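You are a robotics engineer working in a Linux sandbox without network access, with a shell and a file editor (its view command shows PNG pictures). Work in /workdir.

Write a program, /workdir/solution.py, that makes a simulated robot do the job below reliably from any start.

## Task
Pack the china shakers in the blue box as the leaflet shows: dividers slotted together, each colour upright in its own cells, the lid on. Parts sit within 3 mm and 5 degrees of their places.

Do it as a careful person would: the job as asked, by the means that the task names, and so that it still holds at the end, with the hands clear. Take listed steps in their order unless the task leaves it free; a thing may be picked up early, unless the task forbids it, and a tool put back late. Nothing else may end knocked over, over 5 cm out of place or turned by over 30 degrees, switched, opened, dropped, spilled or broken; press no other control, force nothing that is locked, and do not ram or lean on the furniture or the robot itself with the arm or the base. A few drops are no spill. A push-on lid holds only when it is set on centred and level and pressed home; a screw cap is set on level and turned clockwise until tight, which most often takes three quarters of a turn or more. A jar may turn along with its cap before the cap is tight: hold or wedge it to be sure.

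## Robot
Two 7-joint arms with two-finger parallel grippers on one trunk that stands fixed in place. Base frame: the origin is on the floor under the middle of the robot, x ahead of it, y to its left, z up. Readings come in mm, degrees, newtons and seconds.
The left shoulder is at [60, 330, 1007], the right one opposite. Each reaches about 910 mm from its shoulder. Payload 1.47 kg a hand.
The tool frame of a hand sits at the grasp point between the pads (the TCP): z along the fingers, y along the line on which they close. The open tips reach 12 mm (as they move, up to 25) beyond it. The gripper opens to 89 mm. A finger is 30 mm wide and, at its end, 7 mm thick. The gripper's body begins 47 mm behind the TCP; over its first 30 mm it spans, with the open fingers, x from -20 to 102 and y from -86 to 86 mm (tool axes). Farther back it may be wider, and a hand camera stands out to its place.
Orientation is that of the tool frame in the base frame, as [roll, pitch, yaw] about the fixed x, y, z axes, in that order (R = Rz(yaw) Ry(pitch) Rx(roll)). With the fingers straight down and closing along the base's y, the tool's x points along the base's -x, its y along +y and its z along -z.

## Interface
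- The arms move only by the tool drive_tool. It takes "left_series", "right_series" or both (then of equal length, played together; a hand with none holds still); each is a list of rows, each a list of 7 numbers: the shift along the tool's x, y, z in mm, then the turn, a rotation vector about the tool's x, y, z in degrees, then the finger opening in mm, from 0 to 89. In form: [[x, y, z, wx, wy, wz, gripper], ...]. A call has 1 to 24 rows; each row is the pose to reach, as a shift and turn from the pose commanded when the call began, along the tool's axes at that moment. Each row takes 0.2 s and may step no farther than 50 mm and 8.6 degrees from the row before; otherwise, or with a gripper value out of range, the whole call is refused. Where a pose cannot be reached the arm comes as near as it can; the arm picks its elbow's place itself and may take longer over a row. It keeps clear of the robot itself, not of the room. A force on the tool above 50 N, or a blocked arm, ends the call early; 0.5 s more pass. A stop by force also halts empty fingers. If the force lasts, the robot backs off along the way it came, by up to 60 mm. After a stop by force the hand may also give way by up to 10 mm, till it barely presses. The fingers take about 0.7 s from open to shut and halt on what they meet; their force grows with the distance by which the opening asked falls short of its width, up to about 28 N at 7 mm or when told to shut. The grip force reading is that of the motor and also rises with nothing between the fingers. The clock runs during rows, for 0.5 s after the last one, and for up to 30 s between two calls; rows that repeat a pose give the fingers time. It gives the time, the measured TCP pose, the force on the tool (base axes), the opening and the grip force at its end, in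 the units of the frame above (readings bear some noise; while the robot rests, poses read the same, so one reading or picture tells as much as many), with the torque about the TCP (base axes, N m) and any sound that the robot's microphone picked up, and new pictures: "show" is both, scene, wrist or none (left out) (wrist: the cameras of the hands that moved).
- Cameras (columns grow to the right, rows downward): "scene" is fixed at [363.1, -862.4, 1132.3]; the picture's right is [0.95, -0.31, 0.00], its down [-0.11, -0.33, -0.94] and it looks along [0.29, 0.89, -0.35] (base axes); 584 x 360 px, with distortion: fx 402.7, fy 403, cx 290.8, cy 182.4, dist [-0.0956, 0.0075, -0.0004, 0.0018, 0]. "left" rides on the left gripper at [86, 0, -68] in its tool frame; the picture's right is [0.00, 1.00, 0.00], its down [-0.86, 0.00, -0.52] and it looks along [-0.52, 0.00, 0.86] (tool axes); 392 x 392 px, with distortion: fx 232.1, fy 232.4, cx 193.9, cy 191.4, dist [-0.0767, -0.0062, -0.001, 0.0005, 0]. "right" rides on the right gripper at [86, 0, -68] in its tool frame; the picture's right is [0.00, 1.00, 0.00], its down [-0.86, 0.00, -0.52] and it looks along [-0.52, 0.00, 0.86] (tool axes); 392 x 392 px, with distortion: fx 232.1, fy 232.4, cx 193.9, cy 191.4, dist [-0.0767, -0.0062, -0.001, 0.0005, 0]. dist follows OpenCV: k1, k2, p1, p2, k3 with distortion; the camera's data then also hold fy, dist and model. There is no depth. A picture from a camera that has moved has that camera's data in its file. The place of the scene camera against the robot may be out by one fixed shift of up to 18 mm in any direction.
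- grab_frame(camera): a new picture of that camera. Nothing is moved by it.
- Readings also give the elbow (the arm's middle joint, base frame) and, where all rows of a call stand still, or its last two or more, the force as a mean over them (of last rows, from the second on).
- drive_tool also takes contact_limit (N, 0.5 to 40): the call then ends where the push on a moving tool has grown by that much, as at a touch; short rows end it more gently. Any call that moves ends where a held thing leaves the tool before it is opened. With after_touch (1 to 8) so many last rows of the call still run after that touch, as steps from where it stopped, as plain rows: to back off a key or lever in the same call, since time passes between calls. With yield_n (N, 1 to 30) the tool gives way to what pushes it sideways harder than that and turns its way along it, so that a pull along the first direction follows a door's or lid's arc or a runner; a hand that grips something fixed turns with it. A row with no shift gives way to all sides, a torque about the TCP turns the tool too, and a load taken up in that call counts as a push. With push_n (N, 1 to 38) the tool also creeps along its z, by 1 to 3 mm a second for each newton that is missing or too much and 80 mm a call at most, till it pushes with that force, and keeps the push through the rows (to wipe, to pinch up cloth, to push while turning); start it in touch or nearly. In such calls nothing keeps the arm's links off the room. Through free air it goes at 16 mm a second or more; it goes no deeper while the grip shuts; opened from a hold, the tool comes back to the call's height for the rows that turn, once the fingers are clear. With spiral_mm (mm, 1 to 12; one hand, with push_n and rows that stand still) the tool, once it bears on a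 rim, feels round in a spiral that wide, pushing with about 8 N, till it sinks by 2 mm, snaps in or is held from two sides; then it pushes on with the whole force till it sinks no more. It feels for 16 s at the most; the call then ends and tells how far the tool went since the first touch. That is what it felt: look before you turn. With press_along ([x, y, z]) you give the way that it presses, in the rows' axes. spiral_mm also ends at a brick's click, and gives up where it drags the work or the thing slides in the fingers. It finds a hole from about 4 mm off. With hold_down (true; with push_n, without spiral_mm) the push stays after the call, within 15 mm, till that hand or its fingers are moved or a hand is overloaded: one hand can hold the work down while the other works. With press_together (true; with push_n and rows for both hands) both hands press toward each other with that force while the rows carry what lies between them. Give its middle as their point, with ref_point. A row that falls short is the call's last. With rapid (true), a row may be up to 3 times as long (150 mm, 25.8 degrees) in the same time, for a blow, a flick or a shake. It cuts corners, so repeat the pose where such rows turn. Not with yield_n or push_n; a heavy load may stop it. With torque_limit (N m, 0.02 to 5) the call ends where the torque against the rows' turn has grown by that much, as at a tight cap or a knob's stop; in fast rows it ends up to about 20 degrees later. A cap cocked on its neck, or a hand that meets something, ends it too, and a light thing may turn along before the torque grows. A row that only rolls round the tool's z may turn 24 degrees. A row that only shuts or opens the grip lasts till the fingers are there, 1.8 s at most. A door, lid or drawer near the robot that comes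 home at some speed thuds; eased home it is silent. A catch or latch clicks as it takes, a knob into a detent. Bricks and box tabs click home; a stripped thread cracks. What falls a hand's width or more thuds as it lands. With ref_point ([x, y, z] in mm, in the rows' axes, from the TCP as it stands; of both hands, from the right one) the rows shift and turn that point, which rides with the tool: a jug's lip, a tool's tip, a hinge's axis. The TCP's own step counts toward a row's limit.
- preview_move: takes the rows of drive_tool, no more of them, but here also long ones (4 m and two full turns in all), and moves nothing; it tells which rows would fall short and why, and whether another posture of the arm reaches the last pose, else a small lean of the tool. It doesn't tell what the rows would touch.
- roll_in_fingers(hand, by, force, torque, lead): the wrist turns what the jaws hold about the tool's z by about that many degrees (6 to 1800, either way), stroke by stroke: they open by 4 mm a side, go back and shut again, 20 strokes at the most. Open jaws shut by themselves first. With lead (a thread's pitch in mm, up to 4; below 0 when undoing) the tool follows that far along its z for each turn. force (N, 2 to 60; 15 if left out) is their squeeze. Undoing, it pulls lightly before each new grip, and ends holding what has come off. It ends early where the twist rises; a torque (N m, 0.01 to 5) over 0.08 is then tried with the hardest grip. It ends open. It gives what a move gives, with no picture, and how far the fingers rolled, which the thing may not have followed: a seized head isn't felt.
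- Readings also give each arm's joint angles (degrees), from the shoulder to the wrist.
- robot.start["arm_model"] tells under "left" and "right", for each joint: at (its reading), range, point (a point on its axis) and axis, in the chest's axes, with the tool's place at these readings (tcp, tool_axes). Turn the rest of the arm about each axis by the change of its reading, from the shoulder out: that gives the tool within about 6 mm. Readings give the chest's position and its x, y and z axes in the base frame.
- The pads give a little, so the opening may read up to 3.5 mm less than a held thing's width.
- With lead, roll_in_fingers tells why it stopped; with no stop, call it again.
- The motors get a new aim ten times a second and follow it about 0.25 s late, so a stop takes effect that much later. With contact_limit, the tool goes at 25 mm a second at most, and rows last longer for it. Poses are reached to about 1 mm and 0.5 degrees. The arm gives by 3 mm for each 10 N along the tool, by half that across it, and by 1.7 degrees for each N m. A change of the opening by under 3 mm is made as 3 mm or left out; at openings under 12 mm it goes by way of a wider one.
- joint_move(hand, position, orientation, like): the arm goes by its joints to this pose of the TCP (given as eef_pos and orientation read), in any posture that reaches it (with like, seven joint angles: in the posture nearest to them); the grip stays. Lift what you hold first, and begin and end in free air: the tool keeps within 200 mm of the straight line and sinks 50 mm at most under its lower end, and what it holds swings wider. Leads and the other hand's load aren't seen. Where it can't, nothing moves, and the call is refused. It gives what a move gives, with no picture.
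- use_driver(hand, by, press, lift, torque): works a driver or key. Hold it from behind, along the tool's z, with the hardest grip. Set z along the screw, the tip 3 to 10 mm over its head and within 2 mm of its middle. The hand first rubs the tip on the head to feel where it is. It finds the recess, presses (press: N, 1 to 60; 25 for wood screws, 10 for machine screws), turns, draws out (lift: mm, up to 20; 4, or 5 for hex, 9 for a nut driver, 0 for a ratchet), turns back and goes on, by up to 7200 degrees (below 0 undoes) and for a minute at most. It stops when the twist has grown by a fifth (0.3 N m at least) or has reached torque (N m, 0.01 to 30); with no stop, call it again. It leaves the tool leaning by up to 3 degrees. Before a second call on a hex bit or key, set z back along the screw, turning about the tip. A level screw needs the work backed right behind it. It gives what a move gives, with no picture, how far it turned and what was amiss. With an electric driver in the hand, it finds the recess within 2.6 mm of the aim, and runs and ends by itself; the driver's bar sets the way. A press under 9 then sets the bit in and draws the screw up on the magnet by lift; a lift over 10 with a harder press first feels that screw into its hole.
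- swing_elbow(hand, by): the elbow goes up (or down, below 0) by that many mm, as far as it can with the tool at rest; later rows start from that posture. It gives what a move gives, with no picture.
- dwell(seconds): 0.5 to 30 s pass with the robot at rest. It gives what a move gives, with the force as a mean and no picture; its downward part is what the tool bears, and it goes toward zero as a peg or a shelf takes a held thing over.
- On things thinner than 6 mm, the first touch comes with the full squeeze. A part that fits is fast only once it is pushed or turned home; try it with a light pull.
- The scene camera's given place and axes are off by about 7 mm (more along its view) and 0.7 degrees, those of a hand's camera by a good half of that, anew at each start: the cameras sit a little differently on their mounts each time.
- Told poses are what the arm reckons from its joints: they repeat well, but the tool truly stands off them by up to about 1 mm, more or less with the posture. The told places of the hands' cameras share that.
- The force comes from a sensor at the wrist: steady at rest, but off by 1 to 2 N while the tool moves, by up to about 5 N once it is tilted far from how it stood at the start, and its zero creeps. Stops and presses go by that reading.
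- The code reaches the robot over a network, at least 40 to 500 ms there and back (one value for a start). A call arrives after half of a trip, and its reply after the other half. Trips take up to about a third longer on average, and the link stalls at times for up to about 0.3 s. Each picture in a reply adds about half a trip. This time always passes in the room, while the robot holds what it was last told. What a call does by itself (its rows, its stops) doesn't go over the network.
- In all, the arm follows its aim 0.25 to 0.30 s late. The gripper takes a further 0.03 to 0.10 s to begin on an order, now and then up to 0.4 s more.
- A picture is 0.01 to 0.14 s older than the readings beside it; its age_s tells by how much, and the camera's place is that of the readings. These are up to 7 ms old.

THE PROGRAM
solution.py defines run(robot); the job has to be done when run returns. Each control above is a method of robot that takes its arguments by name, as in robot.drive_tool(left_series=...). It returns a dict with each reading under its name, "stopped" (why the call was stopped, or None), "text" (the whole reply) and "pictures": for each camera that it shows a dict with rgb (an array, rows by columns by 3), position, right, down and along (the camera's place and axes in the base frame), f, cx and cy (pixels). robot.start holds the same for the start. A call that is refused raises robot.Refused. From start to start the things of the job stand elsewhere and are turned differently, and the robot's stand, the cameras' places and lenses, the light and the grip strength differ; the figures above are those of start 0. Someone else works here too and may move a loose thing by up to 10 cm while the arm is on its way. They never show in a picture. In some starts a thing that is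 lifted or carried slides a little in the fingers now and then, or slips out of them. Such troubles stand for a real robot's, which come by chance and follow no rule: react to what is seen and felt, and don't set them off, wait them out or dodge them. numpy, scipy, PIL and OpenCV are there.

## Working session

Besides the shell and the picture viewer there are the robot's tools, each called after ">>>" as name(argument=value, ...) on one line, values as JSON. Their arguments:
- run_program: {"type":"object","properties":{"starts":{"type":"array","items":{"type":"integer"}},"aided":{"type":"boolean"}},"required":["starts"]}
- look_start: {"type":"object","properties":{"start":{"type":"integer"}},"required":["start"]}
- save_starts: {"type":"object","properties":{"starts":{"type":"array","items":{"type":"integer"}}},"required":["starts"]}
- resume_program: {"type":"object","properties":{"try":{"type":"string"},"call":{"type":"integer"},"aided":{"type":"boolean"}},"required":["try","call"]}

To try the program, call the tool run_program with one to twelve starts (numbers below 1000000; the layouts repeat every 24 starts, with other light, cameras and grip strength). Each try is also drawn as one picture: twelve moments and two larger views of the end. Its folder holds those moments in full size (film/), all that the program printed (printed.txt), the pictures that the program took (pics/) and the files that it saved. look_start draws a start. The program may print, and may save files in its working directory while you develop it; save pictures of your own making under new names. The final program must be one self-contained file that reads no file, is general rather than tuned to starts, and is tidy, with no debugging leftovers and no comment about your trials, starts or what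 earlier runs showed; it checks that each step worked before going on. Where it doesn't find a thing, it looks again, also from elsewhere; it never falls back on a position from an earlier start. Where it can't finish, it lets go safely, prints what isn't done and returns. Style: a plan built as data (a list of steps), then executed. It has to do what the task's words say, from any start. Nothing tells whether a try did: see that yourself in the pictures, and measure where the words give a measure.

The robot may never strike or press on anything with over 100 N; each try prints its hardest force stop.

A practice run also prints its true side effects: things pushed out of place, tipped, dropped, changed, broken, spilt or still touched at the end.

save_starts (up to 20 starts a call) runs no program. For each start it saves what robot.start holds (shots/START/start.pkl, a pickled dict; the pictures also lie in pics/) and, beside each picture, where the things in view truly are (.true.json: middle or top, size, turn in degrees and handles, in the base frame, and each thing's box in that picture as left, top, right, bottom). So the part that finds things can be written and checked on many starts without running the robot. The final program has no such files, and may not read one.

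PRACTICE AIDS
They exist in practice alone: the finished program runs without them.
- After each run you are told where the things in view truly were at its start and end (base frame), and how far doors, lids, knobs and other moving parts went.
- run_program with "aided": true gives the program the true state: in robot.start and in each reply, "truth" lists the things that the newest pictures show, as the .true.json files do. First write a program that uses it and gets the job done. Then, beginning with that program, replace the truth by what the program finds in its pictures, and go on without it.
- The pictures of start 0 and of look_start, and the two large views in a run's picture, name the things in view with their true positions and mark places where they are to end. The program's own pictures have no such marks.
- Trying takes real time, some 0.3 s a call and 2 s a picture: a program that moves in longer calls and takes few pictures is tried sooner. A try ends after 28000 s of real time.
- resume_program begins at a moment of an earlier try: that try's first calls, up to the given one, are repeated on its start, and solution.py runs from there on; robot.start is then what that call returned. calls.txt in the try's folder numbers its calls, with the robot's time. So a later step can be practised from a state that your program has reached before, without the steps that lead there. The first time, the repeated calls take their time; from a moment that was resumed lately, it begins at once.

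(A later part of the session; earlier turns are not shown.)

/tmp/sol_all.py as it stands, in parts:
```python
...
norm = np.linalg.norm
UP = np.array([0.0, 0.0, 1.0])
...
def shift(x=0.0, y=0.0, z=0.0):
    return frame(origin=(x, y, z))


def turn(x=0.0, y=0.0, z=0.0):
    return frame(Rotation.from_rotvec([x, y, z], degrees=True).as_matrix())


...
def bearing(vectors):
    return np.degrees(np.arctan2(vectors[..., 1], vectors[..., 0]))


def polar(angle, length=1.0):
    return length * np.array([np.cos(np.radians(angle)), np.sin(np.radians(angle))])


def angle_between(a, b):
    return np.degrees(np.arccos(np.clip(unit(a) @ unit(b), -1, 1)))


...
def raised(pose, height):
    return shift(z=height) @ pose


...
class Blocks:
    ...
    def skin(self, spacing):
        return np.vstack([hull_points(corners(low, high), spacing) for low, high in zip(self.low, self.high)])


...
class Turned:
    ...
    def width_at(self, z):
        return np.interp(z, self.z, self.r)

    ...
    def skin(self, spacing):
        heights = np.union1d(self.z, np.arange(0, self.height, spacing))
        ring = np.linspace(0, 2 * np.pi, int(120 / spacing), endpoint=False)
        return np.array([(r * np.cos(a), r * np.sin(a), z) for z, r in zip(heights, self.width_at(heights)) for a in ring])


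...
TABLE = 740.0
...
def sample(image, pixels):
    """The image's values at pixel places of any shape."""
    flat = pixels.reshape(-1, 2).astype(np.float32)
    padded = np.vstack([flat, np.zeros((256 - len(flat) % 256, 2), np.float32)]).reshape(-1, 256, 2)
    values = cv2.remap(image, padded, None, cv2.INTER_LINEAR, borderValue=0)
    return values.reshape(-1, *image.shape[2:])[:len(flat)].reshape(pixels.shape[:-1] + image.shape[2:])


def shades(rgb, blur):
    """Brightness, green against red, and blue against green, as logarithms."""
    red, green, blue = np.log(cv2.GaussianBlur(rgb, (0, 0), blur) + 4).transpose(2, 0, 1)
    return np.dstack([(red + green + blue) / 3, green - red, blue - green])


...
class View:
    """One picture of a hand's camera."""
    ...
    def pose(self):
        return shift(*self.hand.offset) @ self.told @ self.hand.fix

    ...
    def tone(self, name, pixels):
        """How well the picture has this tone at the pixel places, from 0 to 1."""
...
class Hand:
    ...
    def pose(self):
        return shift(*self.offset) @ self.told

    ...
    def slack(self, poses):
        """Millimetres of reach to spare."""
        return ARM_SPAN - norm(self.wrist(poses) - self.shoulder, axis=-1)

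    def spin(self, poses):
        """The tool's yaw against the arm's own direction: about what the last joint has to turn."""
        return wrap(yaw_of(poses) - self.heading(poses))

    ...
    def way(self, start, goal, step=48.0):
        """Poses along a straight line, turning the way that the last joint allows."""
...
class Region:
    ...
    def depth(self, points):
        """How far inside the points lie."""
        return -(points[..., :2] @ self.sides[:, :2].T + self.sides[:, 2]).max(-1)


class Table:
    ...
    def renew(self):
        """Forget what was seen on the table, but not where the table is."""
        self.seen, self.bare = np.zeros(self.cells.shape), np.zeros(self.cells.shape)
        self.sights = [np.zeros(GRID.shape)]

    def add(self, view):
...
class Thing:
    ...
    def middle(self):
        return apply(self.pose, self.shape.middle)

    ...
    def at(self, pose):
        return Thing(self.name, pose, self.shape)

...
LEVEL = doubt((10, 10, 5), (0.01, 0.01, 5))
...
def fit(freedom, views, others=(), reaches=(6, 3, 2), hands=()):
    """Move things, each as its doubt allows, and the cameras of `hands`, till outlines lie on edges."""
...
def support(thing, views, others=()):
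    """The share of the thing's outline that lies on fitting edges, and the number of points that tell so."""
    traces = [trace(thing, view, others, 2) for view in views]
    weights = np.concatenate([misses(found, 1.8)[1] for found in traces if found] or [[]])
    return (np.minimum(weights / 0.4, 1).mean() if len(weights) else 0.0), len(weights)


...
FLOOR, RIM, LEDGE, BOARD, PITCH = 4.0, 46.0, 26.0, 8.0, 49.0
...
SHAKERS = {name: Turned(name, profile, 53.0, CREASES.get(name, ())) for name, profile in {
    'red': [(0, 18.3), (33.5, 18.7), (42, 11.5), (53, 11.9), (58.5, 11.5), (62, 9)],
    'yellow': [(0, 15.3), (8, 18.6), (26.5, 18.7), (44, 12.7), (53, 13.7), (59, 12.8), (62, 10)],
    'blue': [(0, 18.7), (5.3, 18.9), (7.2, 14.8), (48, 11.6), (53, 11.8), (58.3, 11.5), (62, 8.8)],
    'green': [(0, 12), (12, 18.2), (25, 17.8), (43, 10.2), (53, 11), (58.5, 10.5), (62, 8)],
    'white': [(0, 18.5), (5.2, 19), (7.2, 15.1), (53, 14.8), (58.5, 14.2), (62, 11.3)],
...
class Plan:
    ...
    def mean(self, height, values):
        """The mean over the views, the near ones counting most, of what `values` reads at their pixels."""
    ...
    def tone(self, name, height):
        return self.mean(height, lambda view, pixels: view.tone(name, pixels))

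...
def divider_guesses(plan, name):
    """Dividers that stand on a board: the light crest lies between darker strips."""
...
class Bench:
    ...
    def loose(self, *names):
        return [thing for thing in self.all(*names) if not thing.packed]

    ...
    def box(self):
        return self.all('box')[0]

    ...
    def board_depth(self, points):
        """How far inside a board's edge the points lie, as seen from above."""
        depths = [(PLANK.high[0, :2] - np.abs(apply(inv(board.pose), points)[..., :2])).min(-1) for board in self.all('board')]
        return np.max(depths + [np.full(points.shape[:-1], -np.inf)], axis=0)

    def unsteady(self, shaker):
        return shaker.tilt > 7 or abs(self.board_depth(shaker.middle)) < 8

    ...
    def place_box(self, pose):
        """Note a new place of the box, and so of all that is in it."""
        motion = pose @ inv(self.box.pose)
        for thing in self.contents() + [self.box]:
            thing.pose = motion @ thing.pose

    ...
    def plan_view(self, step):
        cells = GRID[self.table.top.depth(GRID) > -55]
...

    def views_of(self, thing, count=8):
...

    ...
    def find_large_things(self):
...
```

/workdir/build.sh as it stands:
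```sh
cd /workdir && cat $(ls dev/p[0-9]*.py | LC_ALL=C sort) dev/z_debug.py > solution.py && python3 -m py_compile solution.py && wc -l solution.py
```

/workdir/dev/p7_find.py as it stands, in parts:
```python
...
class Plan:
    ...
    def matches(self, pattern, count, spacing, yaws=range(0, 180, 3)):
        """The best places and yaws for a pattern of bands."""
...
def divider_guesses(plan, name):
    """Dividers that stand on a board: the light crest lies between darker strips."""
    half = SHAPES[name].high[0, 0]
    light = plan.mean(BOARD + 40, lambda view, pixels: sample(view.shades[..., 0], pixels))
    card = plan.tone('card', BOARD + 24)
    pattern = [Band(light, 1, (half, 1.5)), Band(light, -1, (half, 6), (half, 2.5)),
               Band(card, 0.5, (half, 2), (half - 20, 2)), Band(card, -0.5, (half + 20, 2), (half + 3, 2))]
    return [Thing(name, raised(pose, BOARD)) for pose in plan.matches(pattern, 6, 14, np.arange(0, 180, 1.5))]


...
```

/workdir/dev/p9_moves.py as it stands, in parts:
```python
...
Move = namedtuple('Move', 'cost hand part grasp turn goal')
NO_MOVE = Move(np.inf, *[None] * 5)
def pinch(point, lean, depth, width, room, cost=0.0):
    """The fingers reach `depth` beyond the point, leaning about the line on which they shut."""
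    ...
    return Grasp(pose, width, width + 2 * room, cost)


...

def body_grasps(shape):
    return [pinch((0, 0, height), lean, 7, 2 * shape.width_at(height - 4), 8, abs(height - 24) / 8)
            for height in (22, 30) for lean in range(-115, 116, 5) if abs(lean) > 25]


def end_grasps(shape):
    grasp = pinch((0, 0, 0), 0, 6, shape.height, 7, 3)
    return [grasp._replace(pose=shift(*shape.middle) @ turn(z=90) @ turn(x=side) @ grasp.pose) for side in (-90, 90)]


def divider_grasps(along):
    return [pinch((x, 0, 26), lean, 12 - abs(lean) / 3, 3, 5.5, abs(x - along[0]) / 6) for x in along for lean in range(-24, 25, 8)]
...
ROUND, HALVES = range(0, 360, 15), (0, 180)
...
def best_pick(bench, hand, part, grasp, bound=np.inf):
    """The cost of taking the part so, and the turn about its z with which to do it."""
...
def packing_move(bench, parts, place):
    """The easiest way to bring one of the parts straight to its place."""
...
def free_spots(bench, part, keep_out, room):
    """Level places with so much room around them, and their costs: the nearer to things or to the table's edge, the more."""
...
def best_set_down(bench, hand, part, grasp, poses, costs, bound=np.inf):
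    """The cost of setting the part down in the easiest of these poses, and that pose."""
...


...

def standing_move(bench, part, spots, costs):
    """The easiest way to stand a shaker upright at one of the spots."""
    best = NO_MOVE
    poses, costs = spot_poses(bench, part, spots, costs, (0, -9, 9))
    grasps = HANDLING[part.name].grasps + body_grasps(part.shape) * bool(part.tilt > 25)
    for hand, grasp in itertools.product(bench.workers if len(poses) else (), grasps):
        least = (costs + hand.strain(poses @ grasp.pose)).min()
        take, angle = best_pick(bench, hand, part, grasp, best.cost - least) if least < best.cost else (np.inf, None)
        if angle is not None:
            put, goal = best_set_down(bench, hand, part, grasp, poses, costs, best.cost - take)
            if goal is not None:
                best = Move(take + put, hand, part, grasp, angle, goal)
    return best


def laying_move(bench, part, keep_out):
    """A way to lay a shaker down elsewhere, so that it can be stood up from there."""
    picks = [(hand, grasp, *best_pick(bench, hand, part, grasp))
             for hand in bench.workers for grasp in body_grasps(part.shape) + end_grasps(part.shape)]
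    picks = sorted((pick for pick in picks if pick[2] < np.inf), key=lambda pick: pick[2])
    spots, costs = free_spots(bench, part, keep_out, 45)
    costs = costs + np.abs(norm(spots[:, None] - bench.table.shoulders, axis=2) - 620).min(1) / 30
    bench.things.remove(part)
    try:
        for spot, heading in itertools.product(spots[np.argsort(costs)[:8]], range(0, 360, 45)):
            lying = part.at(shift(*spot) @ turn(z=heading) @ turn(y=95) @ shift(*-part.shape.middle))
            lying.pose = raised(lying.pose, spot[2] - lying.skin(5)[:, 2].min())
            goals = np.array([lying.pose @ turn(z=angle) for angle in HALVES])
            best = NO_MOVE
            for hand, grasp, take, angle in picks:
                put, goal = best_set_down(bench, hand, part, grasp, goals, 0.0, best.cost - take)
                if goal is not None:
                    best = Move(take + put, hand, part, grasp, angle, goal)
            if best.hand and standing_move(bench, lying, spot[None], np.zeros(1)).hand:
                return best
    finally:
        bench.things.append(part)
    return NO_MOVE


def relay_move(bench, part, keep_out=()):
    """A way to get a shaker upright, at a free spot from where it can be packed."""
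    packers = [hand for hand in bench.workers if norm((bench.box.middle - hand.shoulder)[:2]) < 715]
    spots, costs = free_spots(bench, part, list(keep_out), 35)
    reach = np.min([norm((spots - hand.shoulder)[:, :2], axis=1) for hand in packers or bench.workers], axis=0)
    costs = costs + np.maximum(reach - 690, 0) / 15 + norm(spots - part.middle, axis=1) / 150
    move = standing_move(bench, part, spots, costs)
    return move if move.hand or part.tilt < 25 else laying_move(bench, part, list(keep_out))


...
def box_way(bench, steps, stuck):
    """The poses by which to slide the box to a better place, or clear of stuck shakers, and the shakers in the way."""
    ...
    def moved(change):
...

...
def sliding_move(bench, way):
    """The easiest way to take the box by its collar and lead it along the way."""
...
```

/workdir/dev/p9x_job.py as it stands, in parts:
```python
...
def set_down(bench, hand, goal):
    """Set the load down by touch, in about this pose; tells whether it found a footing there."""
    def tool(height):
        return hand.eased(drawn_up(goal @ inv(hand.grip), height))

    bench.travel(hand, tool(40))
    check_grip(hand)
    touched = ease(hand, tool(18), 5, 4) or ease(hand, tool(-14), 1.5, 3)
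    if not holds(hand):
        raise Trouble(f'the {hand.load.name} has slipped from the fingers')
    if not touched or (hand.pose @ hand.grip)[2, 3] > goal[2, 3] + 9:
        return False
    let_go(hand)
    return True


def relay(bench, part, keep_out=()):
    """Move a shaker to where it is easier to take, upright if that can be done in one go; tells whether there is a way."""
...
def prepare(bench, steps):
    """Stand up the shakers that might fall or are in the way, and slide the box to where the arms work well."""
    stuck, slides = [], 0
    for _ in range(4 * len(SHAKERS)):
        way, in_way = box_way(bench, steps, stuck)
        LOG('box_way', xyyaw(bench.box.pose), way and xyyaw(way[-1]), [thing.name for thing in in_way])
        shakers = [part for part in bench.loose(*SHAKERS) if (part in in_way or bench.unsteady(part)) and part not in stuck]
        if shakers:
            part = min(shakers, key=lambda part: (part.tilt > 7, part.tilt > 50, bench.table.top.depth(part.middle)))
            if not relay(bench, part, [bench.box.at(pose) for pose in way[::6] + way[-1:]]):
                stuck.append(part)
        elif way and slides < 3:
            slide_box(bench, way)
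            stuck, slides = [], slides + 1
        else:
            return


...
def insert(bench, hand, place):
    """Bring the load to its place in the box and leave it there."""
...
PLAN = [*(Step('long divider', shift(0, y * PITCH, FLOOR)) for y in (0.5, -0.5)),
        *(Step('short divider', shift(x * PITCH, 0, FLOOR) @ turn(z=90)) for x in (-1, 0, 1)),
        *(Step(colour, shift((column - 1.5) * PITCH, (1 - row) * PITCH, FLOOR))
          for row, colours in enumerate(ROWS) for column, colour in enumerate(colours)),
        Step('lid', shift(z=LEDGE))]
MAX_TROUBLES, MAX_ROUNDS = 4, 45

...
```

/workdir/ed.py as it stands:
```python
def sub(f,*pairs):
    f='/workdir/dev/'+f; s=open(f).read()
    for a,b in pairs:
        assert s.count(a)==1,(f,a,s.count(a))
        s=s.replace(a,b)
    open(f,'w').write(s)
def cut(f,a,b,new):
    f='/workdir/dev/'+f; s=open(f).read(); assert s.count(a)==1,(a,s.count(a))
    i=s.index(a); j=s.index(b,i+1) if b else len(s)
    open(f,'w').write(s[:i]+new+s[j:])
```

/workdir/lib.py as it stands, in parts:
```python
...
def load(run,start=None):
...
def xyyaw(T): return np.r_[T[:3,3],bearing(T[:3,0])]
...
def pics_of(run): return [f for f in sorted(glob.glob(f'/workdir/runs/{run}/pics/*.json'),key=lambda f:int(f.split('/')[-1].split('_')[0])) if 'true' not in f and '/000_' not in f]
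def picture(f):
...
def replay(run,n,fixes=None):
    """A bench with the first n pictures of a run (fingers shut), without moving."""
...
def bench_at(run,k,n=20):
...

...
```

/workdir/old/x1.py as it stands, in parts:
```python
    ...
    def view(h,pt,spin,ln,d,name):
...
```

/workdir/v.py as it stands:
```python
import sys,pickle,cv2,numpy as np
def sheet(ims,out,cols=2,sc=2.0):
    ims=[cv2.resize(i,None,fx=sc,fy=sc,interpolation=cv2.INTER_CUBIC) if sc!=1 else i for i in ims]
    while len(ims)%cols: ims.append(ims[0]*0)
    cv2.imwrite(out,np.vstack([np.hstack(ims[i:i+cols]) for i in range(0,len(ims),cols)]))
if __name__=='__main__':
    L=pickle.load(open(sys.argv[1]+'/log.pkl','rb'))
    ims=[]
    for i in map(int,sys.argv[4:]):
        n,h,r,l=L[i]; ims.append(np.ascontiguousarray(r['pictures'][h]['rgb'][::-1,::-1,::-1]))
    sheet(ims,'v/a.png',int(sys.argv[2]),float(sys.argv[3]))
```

View /workdir/runs/018_start60/film.png

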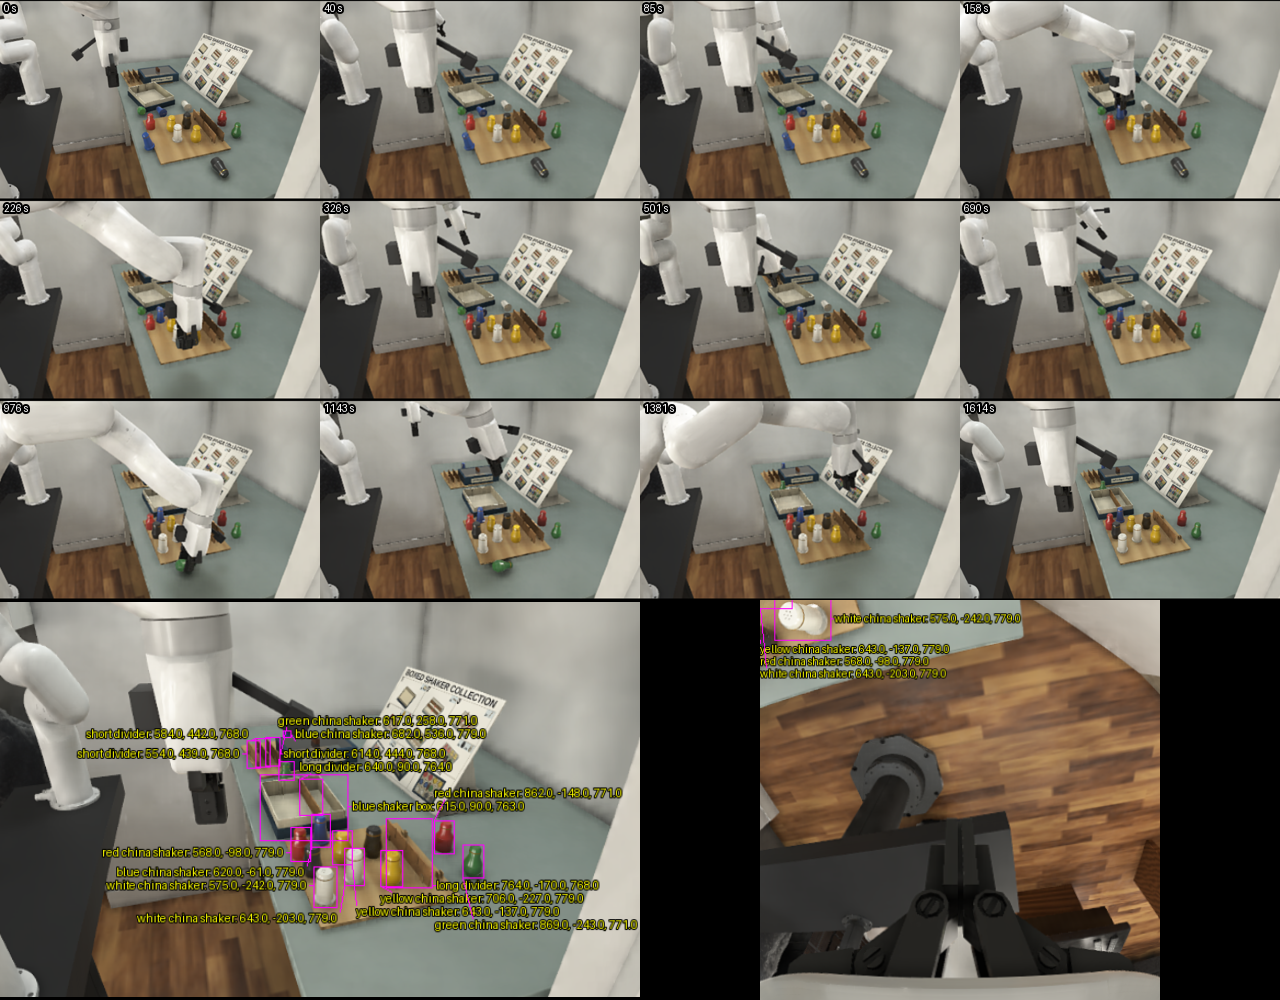

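```bash
cd /workdir; export OMP_NUM_THREADS=1 OPENBLAS_NUM_THREADS=1; cat >> lib.py <<'P'
def restock(run,k,lo,hi):
    """Bench with the pictures lo..hi (1-based, as in snaps) and the calibration of snap k."""
    b=replay(run,0); b.views=[]; b.table.renew()
    S=pickle.load(open(f'/workdir/runs/{run}/snaps.pkl','rb'))
    for h in b.hands:
        s=next((s for s in S if s['side']==h.side),None)
        if s: h.fix,h.offset=s['fix'],s['offset']
    for f in pics_of(run)[lo-1:hi]:
        h=b.hands['right' in f.split('/')[-1]]; h.gap=0.0
        b.views.append(View(h,picture(f))); b.table.add(b.views[-1])
    b.workers=b.hands
    return b
P
cat > t.py <<'P'
from lib import *
run='018_start60'
S=pickle.load(open(f'/workdir/runs/{run}/snaps.pkl','rb')); print(S[24]['pic'],S[25]['pic'])
b=restock(run,25,S[24]['pic']+1,S[24]['pic']+19)
b.find_large_things(); print([(t.name,xyyaw(t.pose)) for t in b.things])
plan=b.plan_view(2.0)
for g in divider_guesses(plan,'long divider'):
    p0=xyyaw(g.pose); vs=b.views_of(g); fit({g:LEVEL},vs,b.standing,(3,2)); print(p0,xyyaw(g.pose),support(g,vs,b.standing),len(vs))
light = plan.mean(BOARD + 40, lambda view, pixels: sample(view.shades[..., 0], pixels)); card = plan.tone('card', BOARD + 24)
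ims=[np.clip(light*100+150,0,255),card*255]
i0=np.searchsorted(plan.xy[:,0,0],500); j0=np.searchsorted(plan.xy[0,:,1],-340)
cv2.imwrite('v/a.png',cv2.resize(np.hstack([a[i0:i0+180,j0:j0+180] for a in ims]).astype(np.uint8),None,fx=3,fy=3))
P
python3 t.py
```

```text
53 75
[('box', array([630.47, 154.92, 740.25, 102.77])), ('leaflet', array([893.34, 178.5 , 743.5 , -85.73])), ('board', array([ 678.53, -169.53,  741.16,   90.11])), ('board', array([671.68, 450.66, 740.18,  94.97])), ('lid', array([739.17, 402.47, 748.23,   2.23]))]
[614.  422.  748.   94.5] [614.45 420.86 747.67  95.07] (np.float64(0.6676783618215835), 1076) 8
[ 796. -168.  748.   90.] [ 796.82 -168.77  747.9    89.9 ] (np.float64(0.8653471746590577), 1057) 8
[610.  470.  748.   94.5] [610.18 468.84 747.58  95.04] (np.float64(0.642327080639253), 1039) 8
[580.  468.  748.   94.5] [580.25 467.52 747.47  95.08] (np.float64(0.6080430424545988), 981) 8
[584.  420.  748.   94.5] [584.56 418.54 747.42  95.03] (np.float64(0.6347311996799945), 1020) 8
[528.  474.  748.  178.5] [527.09 472.03 750.51 179.52] (np.float64(0.28812555013426994), 979) 7
```

View /workdir/v/a.png

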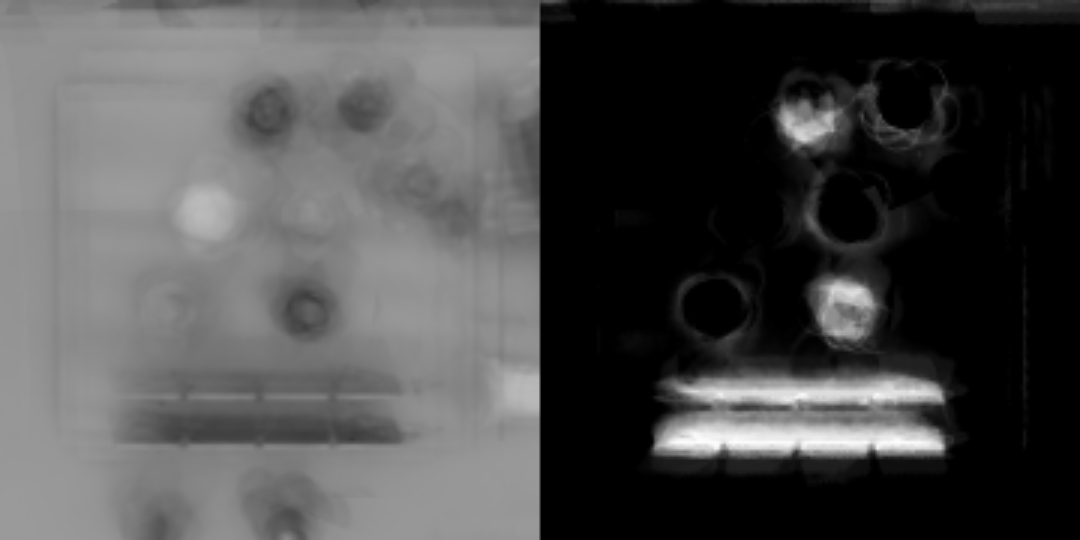

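```bash
cd /workdir; export OMP_NUM_THREADS=1 OPENBLAS_NUM_THREADS=1; cat > /tmp/e.py <<'P'
import sys; sys.path.insert(0,'/workdir')
from ed import *
sub('p7_find.py',("plan.matches(pattern, 6, 14, np.arange(0, 180, 1.5))","plan.matches(pattern, 14, 14, np.arange(0, 180, 1.5))"))
cut('p9_moves.py','def body_grasps(shape):','def end_grasps','''def body_grasps(shape):
    """Across the belly: the fingers reach 11 mm beyond the axis, and stay 9 mm clear of the foot."""
    grasps = []
    for lean, side in itertools.product(range(30, 126, 5), (-1, 1)):
        cos, sin = polar(lean)
        tips = side * (15 * abs(cos) - 11), 0, 9 + 15 * sin + 25 * max(-cos / sin, 0)
        grasps.append(pinch(tips, side * lean, 0, 2 * shape.width_at(19), 8))
    return grasps


''')
sub('p9_moves.py',
("""def standing_move(bench, part, spots, costs):
    \"\"\"The easiest way to stand a shaker upright at one of the spots.\"\"\"
    best = NO_MOVE
""","""def standing_move(bench, part, spots, costs, bound=np.inf):
    \"\"\"The easiest way to stand a shaker upright at one of the spots.\"\"\"
    best = NO_MOVE._replace(cost=bound)
"""))
cut('p9_moves.py','def laying_move(','def relay_move','''def laying_move(bench, part, keep_out):
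    """The easiest way to lay a shaker down elsewhere, so that it can be stood up from there."""
    picks = [(hand, grasp, *best_pick(bench, hand, part, grasp))
             for hand in bench.workers for grasp in body_grasps(part.shape) + end_grasps(part.shape)]
    picks = sorted((pick for pick in picks if pick[2] < np.inf), key=lambda pick: pick[2])
    spots, costs = free_spots(bench, part, keep_out, 45)
    costs = costs + np.abs(norm(spots[:, None] - bench.table.shoulders, axis=2) - 620).min(1) / 30
    best = NO_MOVE
    bench.things.remove(part)
    for k, heading in itertools.product(np.argsort(costs)[:24:2], range(0, 360, 30)):
        lying = part.at(shift(*spots[k]) @ turn(z=heading) @ turn(y=max(part.tilt, 94)) @ shift(*-part.shape.middle))
        lying.pose = raised(lying.pose, spots[k, 2] - lying.skin(5)[:, 2].min())
        goals = np.array([lying.pose @ turn(z=angle) for angle in HALVES])
        first = NO_MOVE._replace(cost=best.cost - 10)
        for hand, grasp, take, angle in picks:
            put, goal = best_set_down(bench, hand, part, grasp, goals, costs[k], first.cost - take)
            if goal is not None:
                first = Move(take + put, hand, part, grasp, angle, goal)
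        then = standing_move(bench, lying, spots[k:k + 1], np.zeros(1), best.cost - first.cost) if first.hand else NO_MOVE
        if then.hand:
            best = first._replace(cost=first.cost + then.cost)
    bench.things.append(part)
    return best


''')
sub('p9x_job.py',
("    if not touched or (hand.pose @ hand.grip)[2, 3] > goal[2, 3] + 9:","    if not touched or (hand.pose @ hand.grip)[2, 3] > goal[2, 3] + (22 if hand.load.name in SHAKERS else 9):"),
("""    stuck, slides = [], 0
    for _ in range(4 * len(SHAKERS)):""","""    stuck, moved, slides = [], [], 0
    for _ in range(4 * len(SHAKERS)):"""),
("""            if not relay(bench, part, [bench.box.at(pose) for pose in way[::6] + way[-1:]]):
""","""            moved.append(part)
            if moved.count(part) > 4 or not relay(bench, part, [bench.box.at(pose) for pose in way[::6] + way[-1:]]):
"""))
P
python3 /tmp/e.py
cat > t_plan.py <<'P'
from lib import *
REST={'red':90,'yellow':95,'blue':97.5,'green':102,'white':94,'black':96}
def simulate(b,verbose=True):
    g=globals()
    stuck,slides=[],0; steps=PLAN
    for _ in range(24):
        t0=time.time(); way,in_way=box_way(b,steps,stuck); tw=time.time()-t0
        sh=[p for p in b.loose(*SHAKERS) if (p in in_way or b.unsteady(p)) and p not in stuck]
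        if sh:
            p=min(sh,key=lambda p:(p.tilt>7,p.tilt>50,b.table.top.depth(p.middle)))
            t0=time.time(); m=relay_move(b,p,[b.box.at(q) for q in way[::6]+way[-1:]])
            def ln(T): return round(angle_between(-T[:3,2],UP)),round(float(m.hand.spin(T))),round(float(m.hand.slack(T)))
            print('relay',p.name,p.middle.round(),round(p.tilt),m.hand and (m.hand.side,round(m.cost),m.goal[:3,3].round(),round(angle_between(m.goal[:3,2],UP)),ln(p.pose@turn(z=m.turn)@m.grasp.pose),ln(m.goal@m.grasp.pose)),round(tw,1),round(time.time()-t0,1),flush=True)
            if not m.hand: stuck.append(p); continue
            p.pose=m.goal; z=TABLE+BOARD*(b.board_depth(p.middle)>0)
            if p.tilt<25: p.pose=shift(*p.pose[:2,3],z)
            else:
                p.pose=shift(*p.middle)@turn(z=bearing(p.pose[:3,2]))@turn(y=REST[p.name])@shift(*-p.shape.middle); p.pose=raised(p.pose,z-p.skin(5)[:,2].min())
        elif way and slides<3:
            m=sliding_move(b,way); print('slide',xyyaw(b.box.pose).round(),xyyaw(way[-1]).round(),m.hand and m.hand.side); b.place_box(way[-1]); stuck,slides=[],slides+1
        else: break
    for s in PLAN:
        m=packing_move(b,b.loose(s.part),s.place); print(s.part[:5],m.hand and m.hand.side[0],round(m.cost,0),end='; ')
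        if m.hand: m.part.pose=b.box.pose@m.goal; m.part.packed=s
    print()
if __name__=='__main__':
    for a in sys.argv[1:]:
        print('==',a); simulate(bench_at(a,0) if not a.startswith('010') else None)
P
(python3 t_plan.py 018_start60 018_start65 > /tmp/a.txt 2>&1 &  python3 t_plan.py 018_start62 018_start68 > /tmp/b.txt 2>&1; wait); cat /tmp/a.txt /tmp/b.txt | sed 's/array//g'
```

```text
== 018_start60
relay blue [ 528. -208.  775.] 15 ('right', 4, ([620., -60., 748.]), 0, (9, -15, 274), (6, 4, 64)) 2.2 1.2
relay green [557.  39. 757.] 103 None 1.8 3.5
relay black [ 717. -384.  759.] 98 ('right', 23, ([ 651., -380.,  763.]), 98, (2, 102, 60), (2, 5, 142)) 1.3 11.5
relay black [ 620. -380.  757.] 96 ('right', 29, ([ 579., -165.,  750.]), 9, (46, 5, 296), (41, -122, 240)) 1.4 2.2
relay blue [640.   9. 755.] 97 ('left', 27, ([675., 559., 751.]), 9, (37, 125, 124), (51, -5, 218)) 1.3 2.3
relay white [768.  22. 757.] 95 ('right', 27, ([ 593., -325.,  759.]), 95, (21, 63, 13), (15, -29, 215)) 1.9 13.2
relay white [ 620. -340.  757.] 94 ('right', 28, ([698., -56., 751.]), 9, (34, -29, 18), (51, -84, 14)) 1.3 2.0
slide [631. 155. 740. -77.] [679.  91. 740. -89.] left
relay green [557.  39. 757.] 103 ('left', 28, ([670., 260., 764.]), 103, (15, -51, 184), (2, 7, 121)) 2.0 19.2
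relay green [640. 260. 756.] 102 ('left', 24, ([641., 255., 742.]), 9, (52, 7, 277), (41, -67, 39)) 0.5 1.5
slide [679.  91. 740. -89.] [615.  91. 740. -89.] left
long  r 18.0; long  r 24.0; short l 13.0; short l 13.0; short l 21.0; red l 17.0; red r 29.0; yello r 16.0; yello r 17.0; blue l 17.0; blue r 16.0; green l 15.0; green r 27.0; white r 16.0; white r 18.0; black r 15.0; black r 17.0; lid l 16.0; 
== 018_start65
relay green [644. -60. 769.] 54 ('right', 9, ([ 740., -400.,  740.]), 0, (24, 60, 15), (30, 21, 149)) 0.5 5.9
long  r 17.0; long  r 20.0; short l 12.0; short l 13.0; short l 14.0; red l 17.0; red r 16.0; yello r 15.0; yello r 16.0; blue r 14.0; blue r 17.0; green r 16.0; green r 17.0; white r 14.0; white r 15.0; black r 14.0; black r 26.0; lid l 19.0; 
== 018_start62
relay black [ 584. -434.  760.] 98 ('right', 22, ([ 651., -400.,  762.]), 98, (2, 98, 185), (2, 7, 138)) 0.6 14.4
relay black [ 620. -400.  757.] 96 ('right', 21, ([ 641., -325.,  750.]), 9, (46, 7, 293), (41, -74, 66)) 0.6 2.1
relay green [640. -18. 758.] 104 ('right', 27, ([ 574., -475.,  764.]), 104, (4, 54, 50), (4, 44, 151)) 0.4 21.6
relay green [ 600. -460.  756.] 102 ('right', 24, ([ 635., -419.,  742.]), 9, (42, 43, 13), (51, -6, 285)) 0.4 1.7
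relay blue [731. -41. 756.] 98 ('left', 23, ([681., -35., 743.]), 9, (48, -63, 10), (41, 105, 21)) 0.4 1.7
long  r 19.0; long  r 22.0; short l 12.0; short l 13.0; short l 13.0; red l 17.0; red r 26.0; yello r 17.0; yello r 17.0; blue r 15.0; blue r 17.0; green r 15.0; green r 25.0; white r 14.0; white r 17.0; black r 15.0; black r 17.0; lid l 17.0; 
== 018_start68
relay blue [ 556. -253.  779.] 0 ('right', 5, ([ 600., -120.,  748.]), 0, (0, 6, 211), (0, -6, 135)) 0.8 0.7
relay red [509. -42. 759.] 89 ('left', 23, ([660., 555., 743.]), 9, (39, -6, 267), (41, -110, 113)) 0.7 2.3
relay blue [ 789. -405.  755.] 96 ('right', 29, ([ 671., -440.,  759.]), 96, (16, 10, 42), (6, -79, 155)) 0.8 16.2
relay blue [ 640. -440.  755.] 98 ('right', 30, ([ 660., -115.,  751.]), 9, (58, 11, 271), (31, 69, 18)) 1.0 1.8
relay green [690. -37. 766.] 66 ('left', 16, ([640., 500., 748.]), 0, (38, -46, 25), (30, 58, 26)) 0.9 5.1
slide [674.  96. 740. -72.] [626.  64. 740. -72.] left
long  r 19.0; long  r 22.0; short l 13.0; short l 13.0; short l 14.0; red l 16.0; red r 17.0; yello r 17.0; yello r 17.0; blue r 15.0; blue r 16.0; green l 15.0; green r 16.0; white r 14.0; white r 16.0; black r 14.0; black r 17.0; lid l 17.0; 
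```

```bash
cd /workdir; sed -i 's/^MAX_TROUBLES, MAX_ROUNDS = 4, 45/MAX_TROUBLES, MAX_ROUNDS = 8, 45/' dev/p9x_job.py; sh build.sh; python3 -c "import solution"
```

```text
2153 solution.py
```

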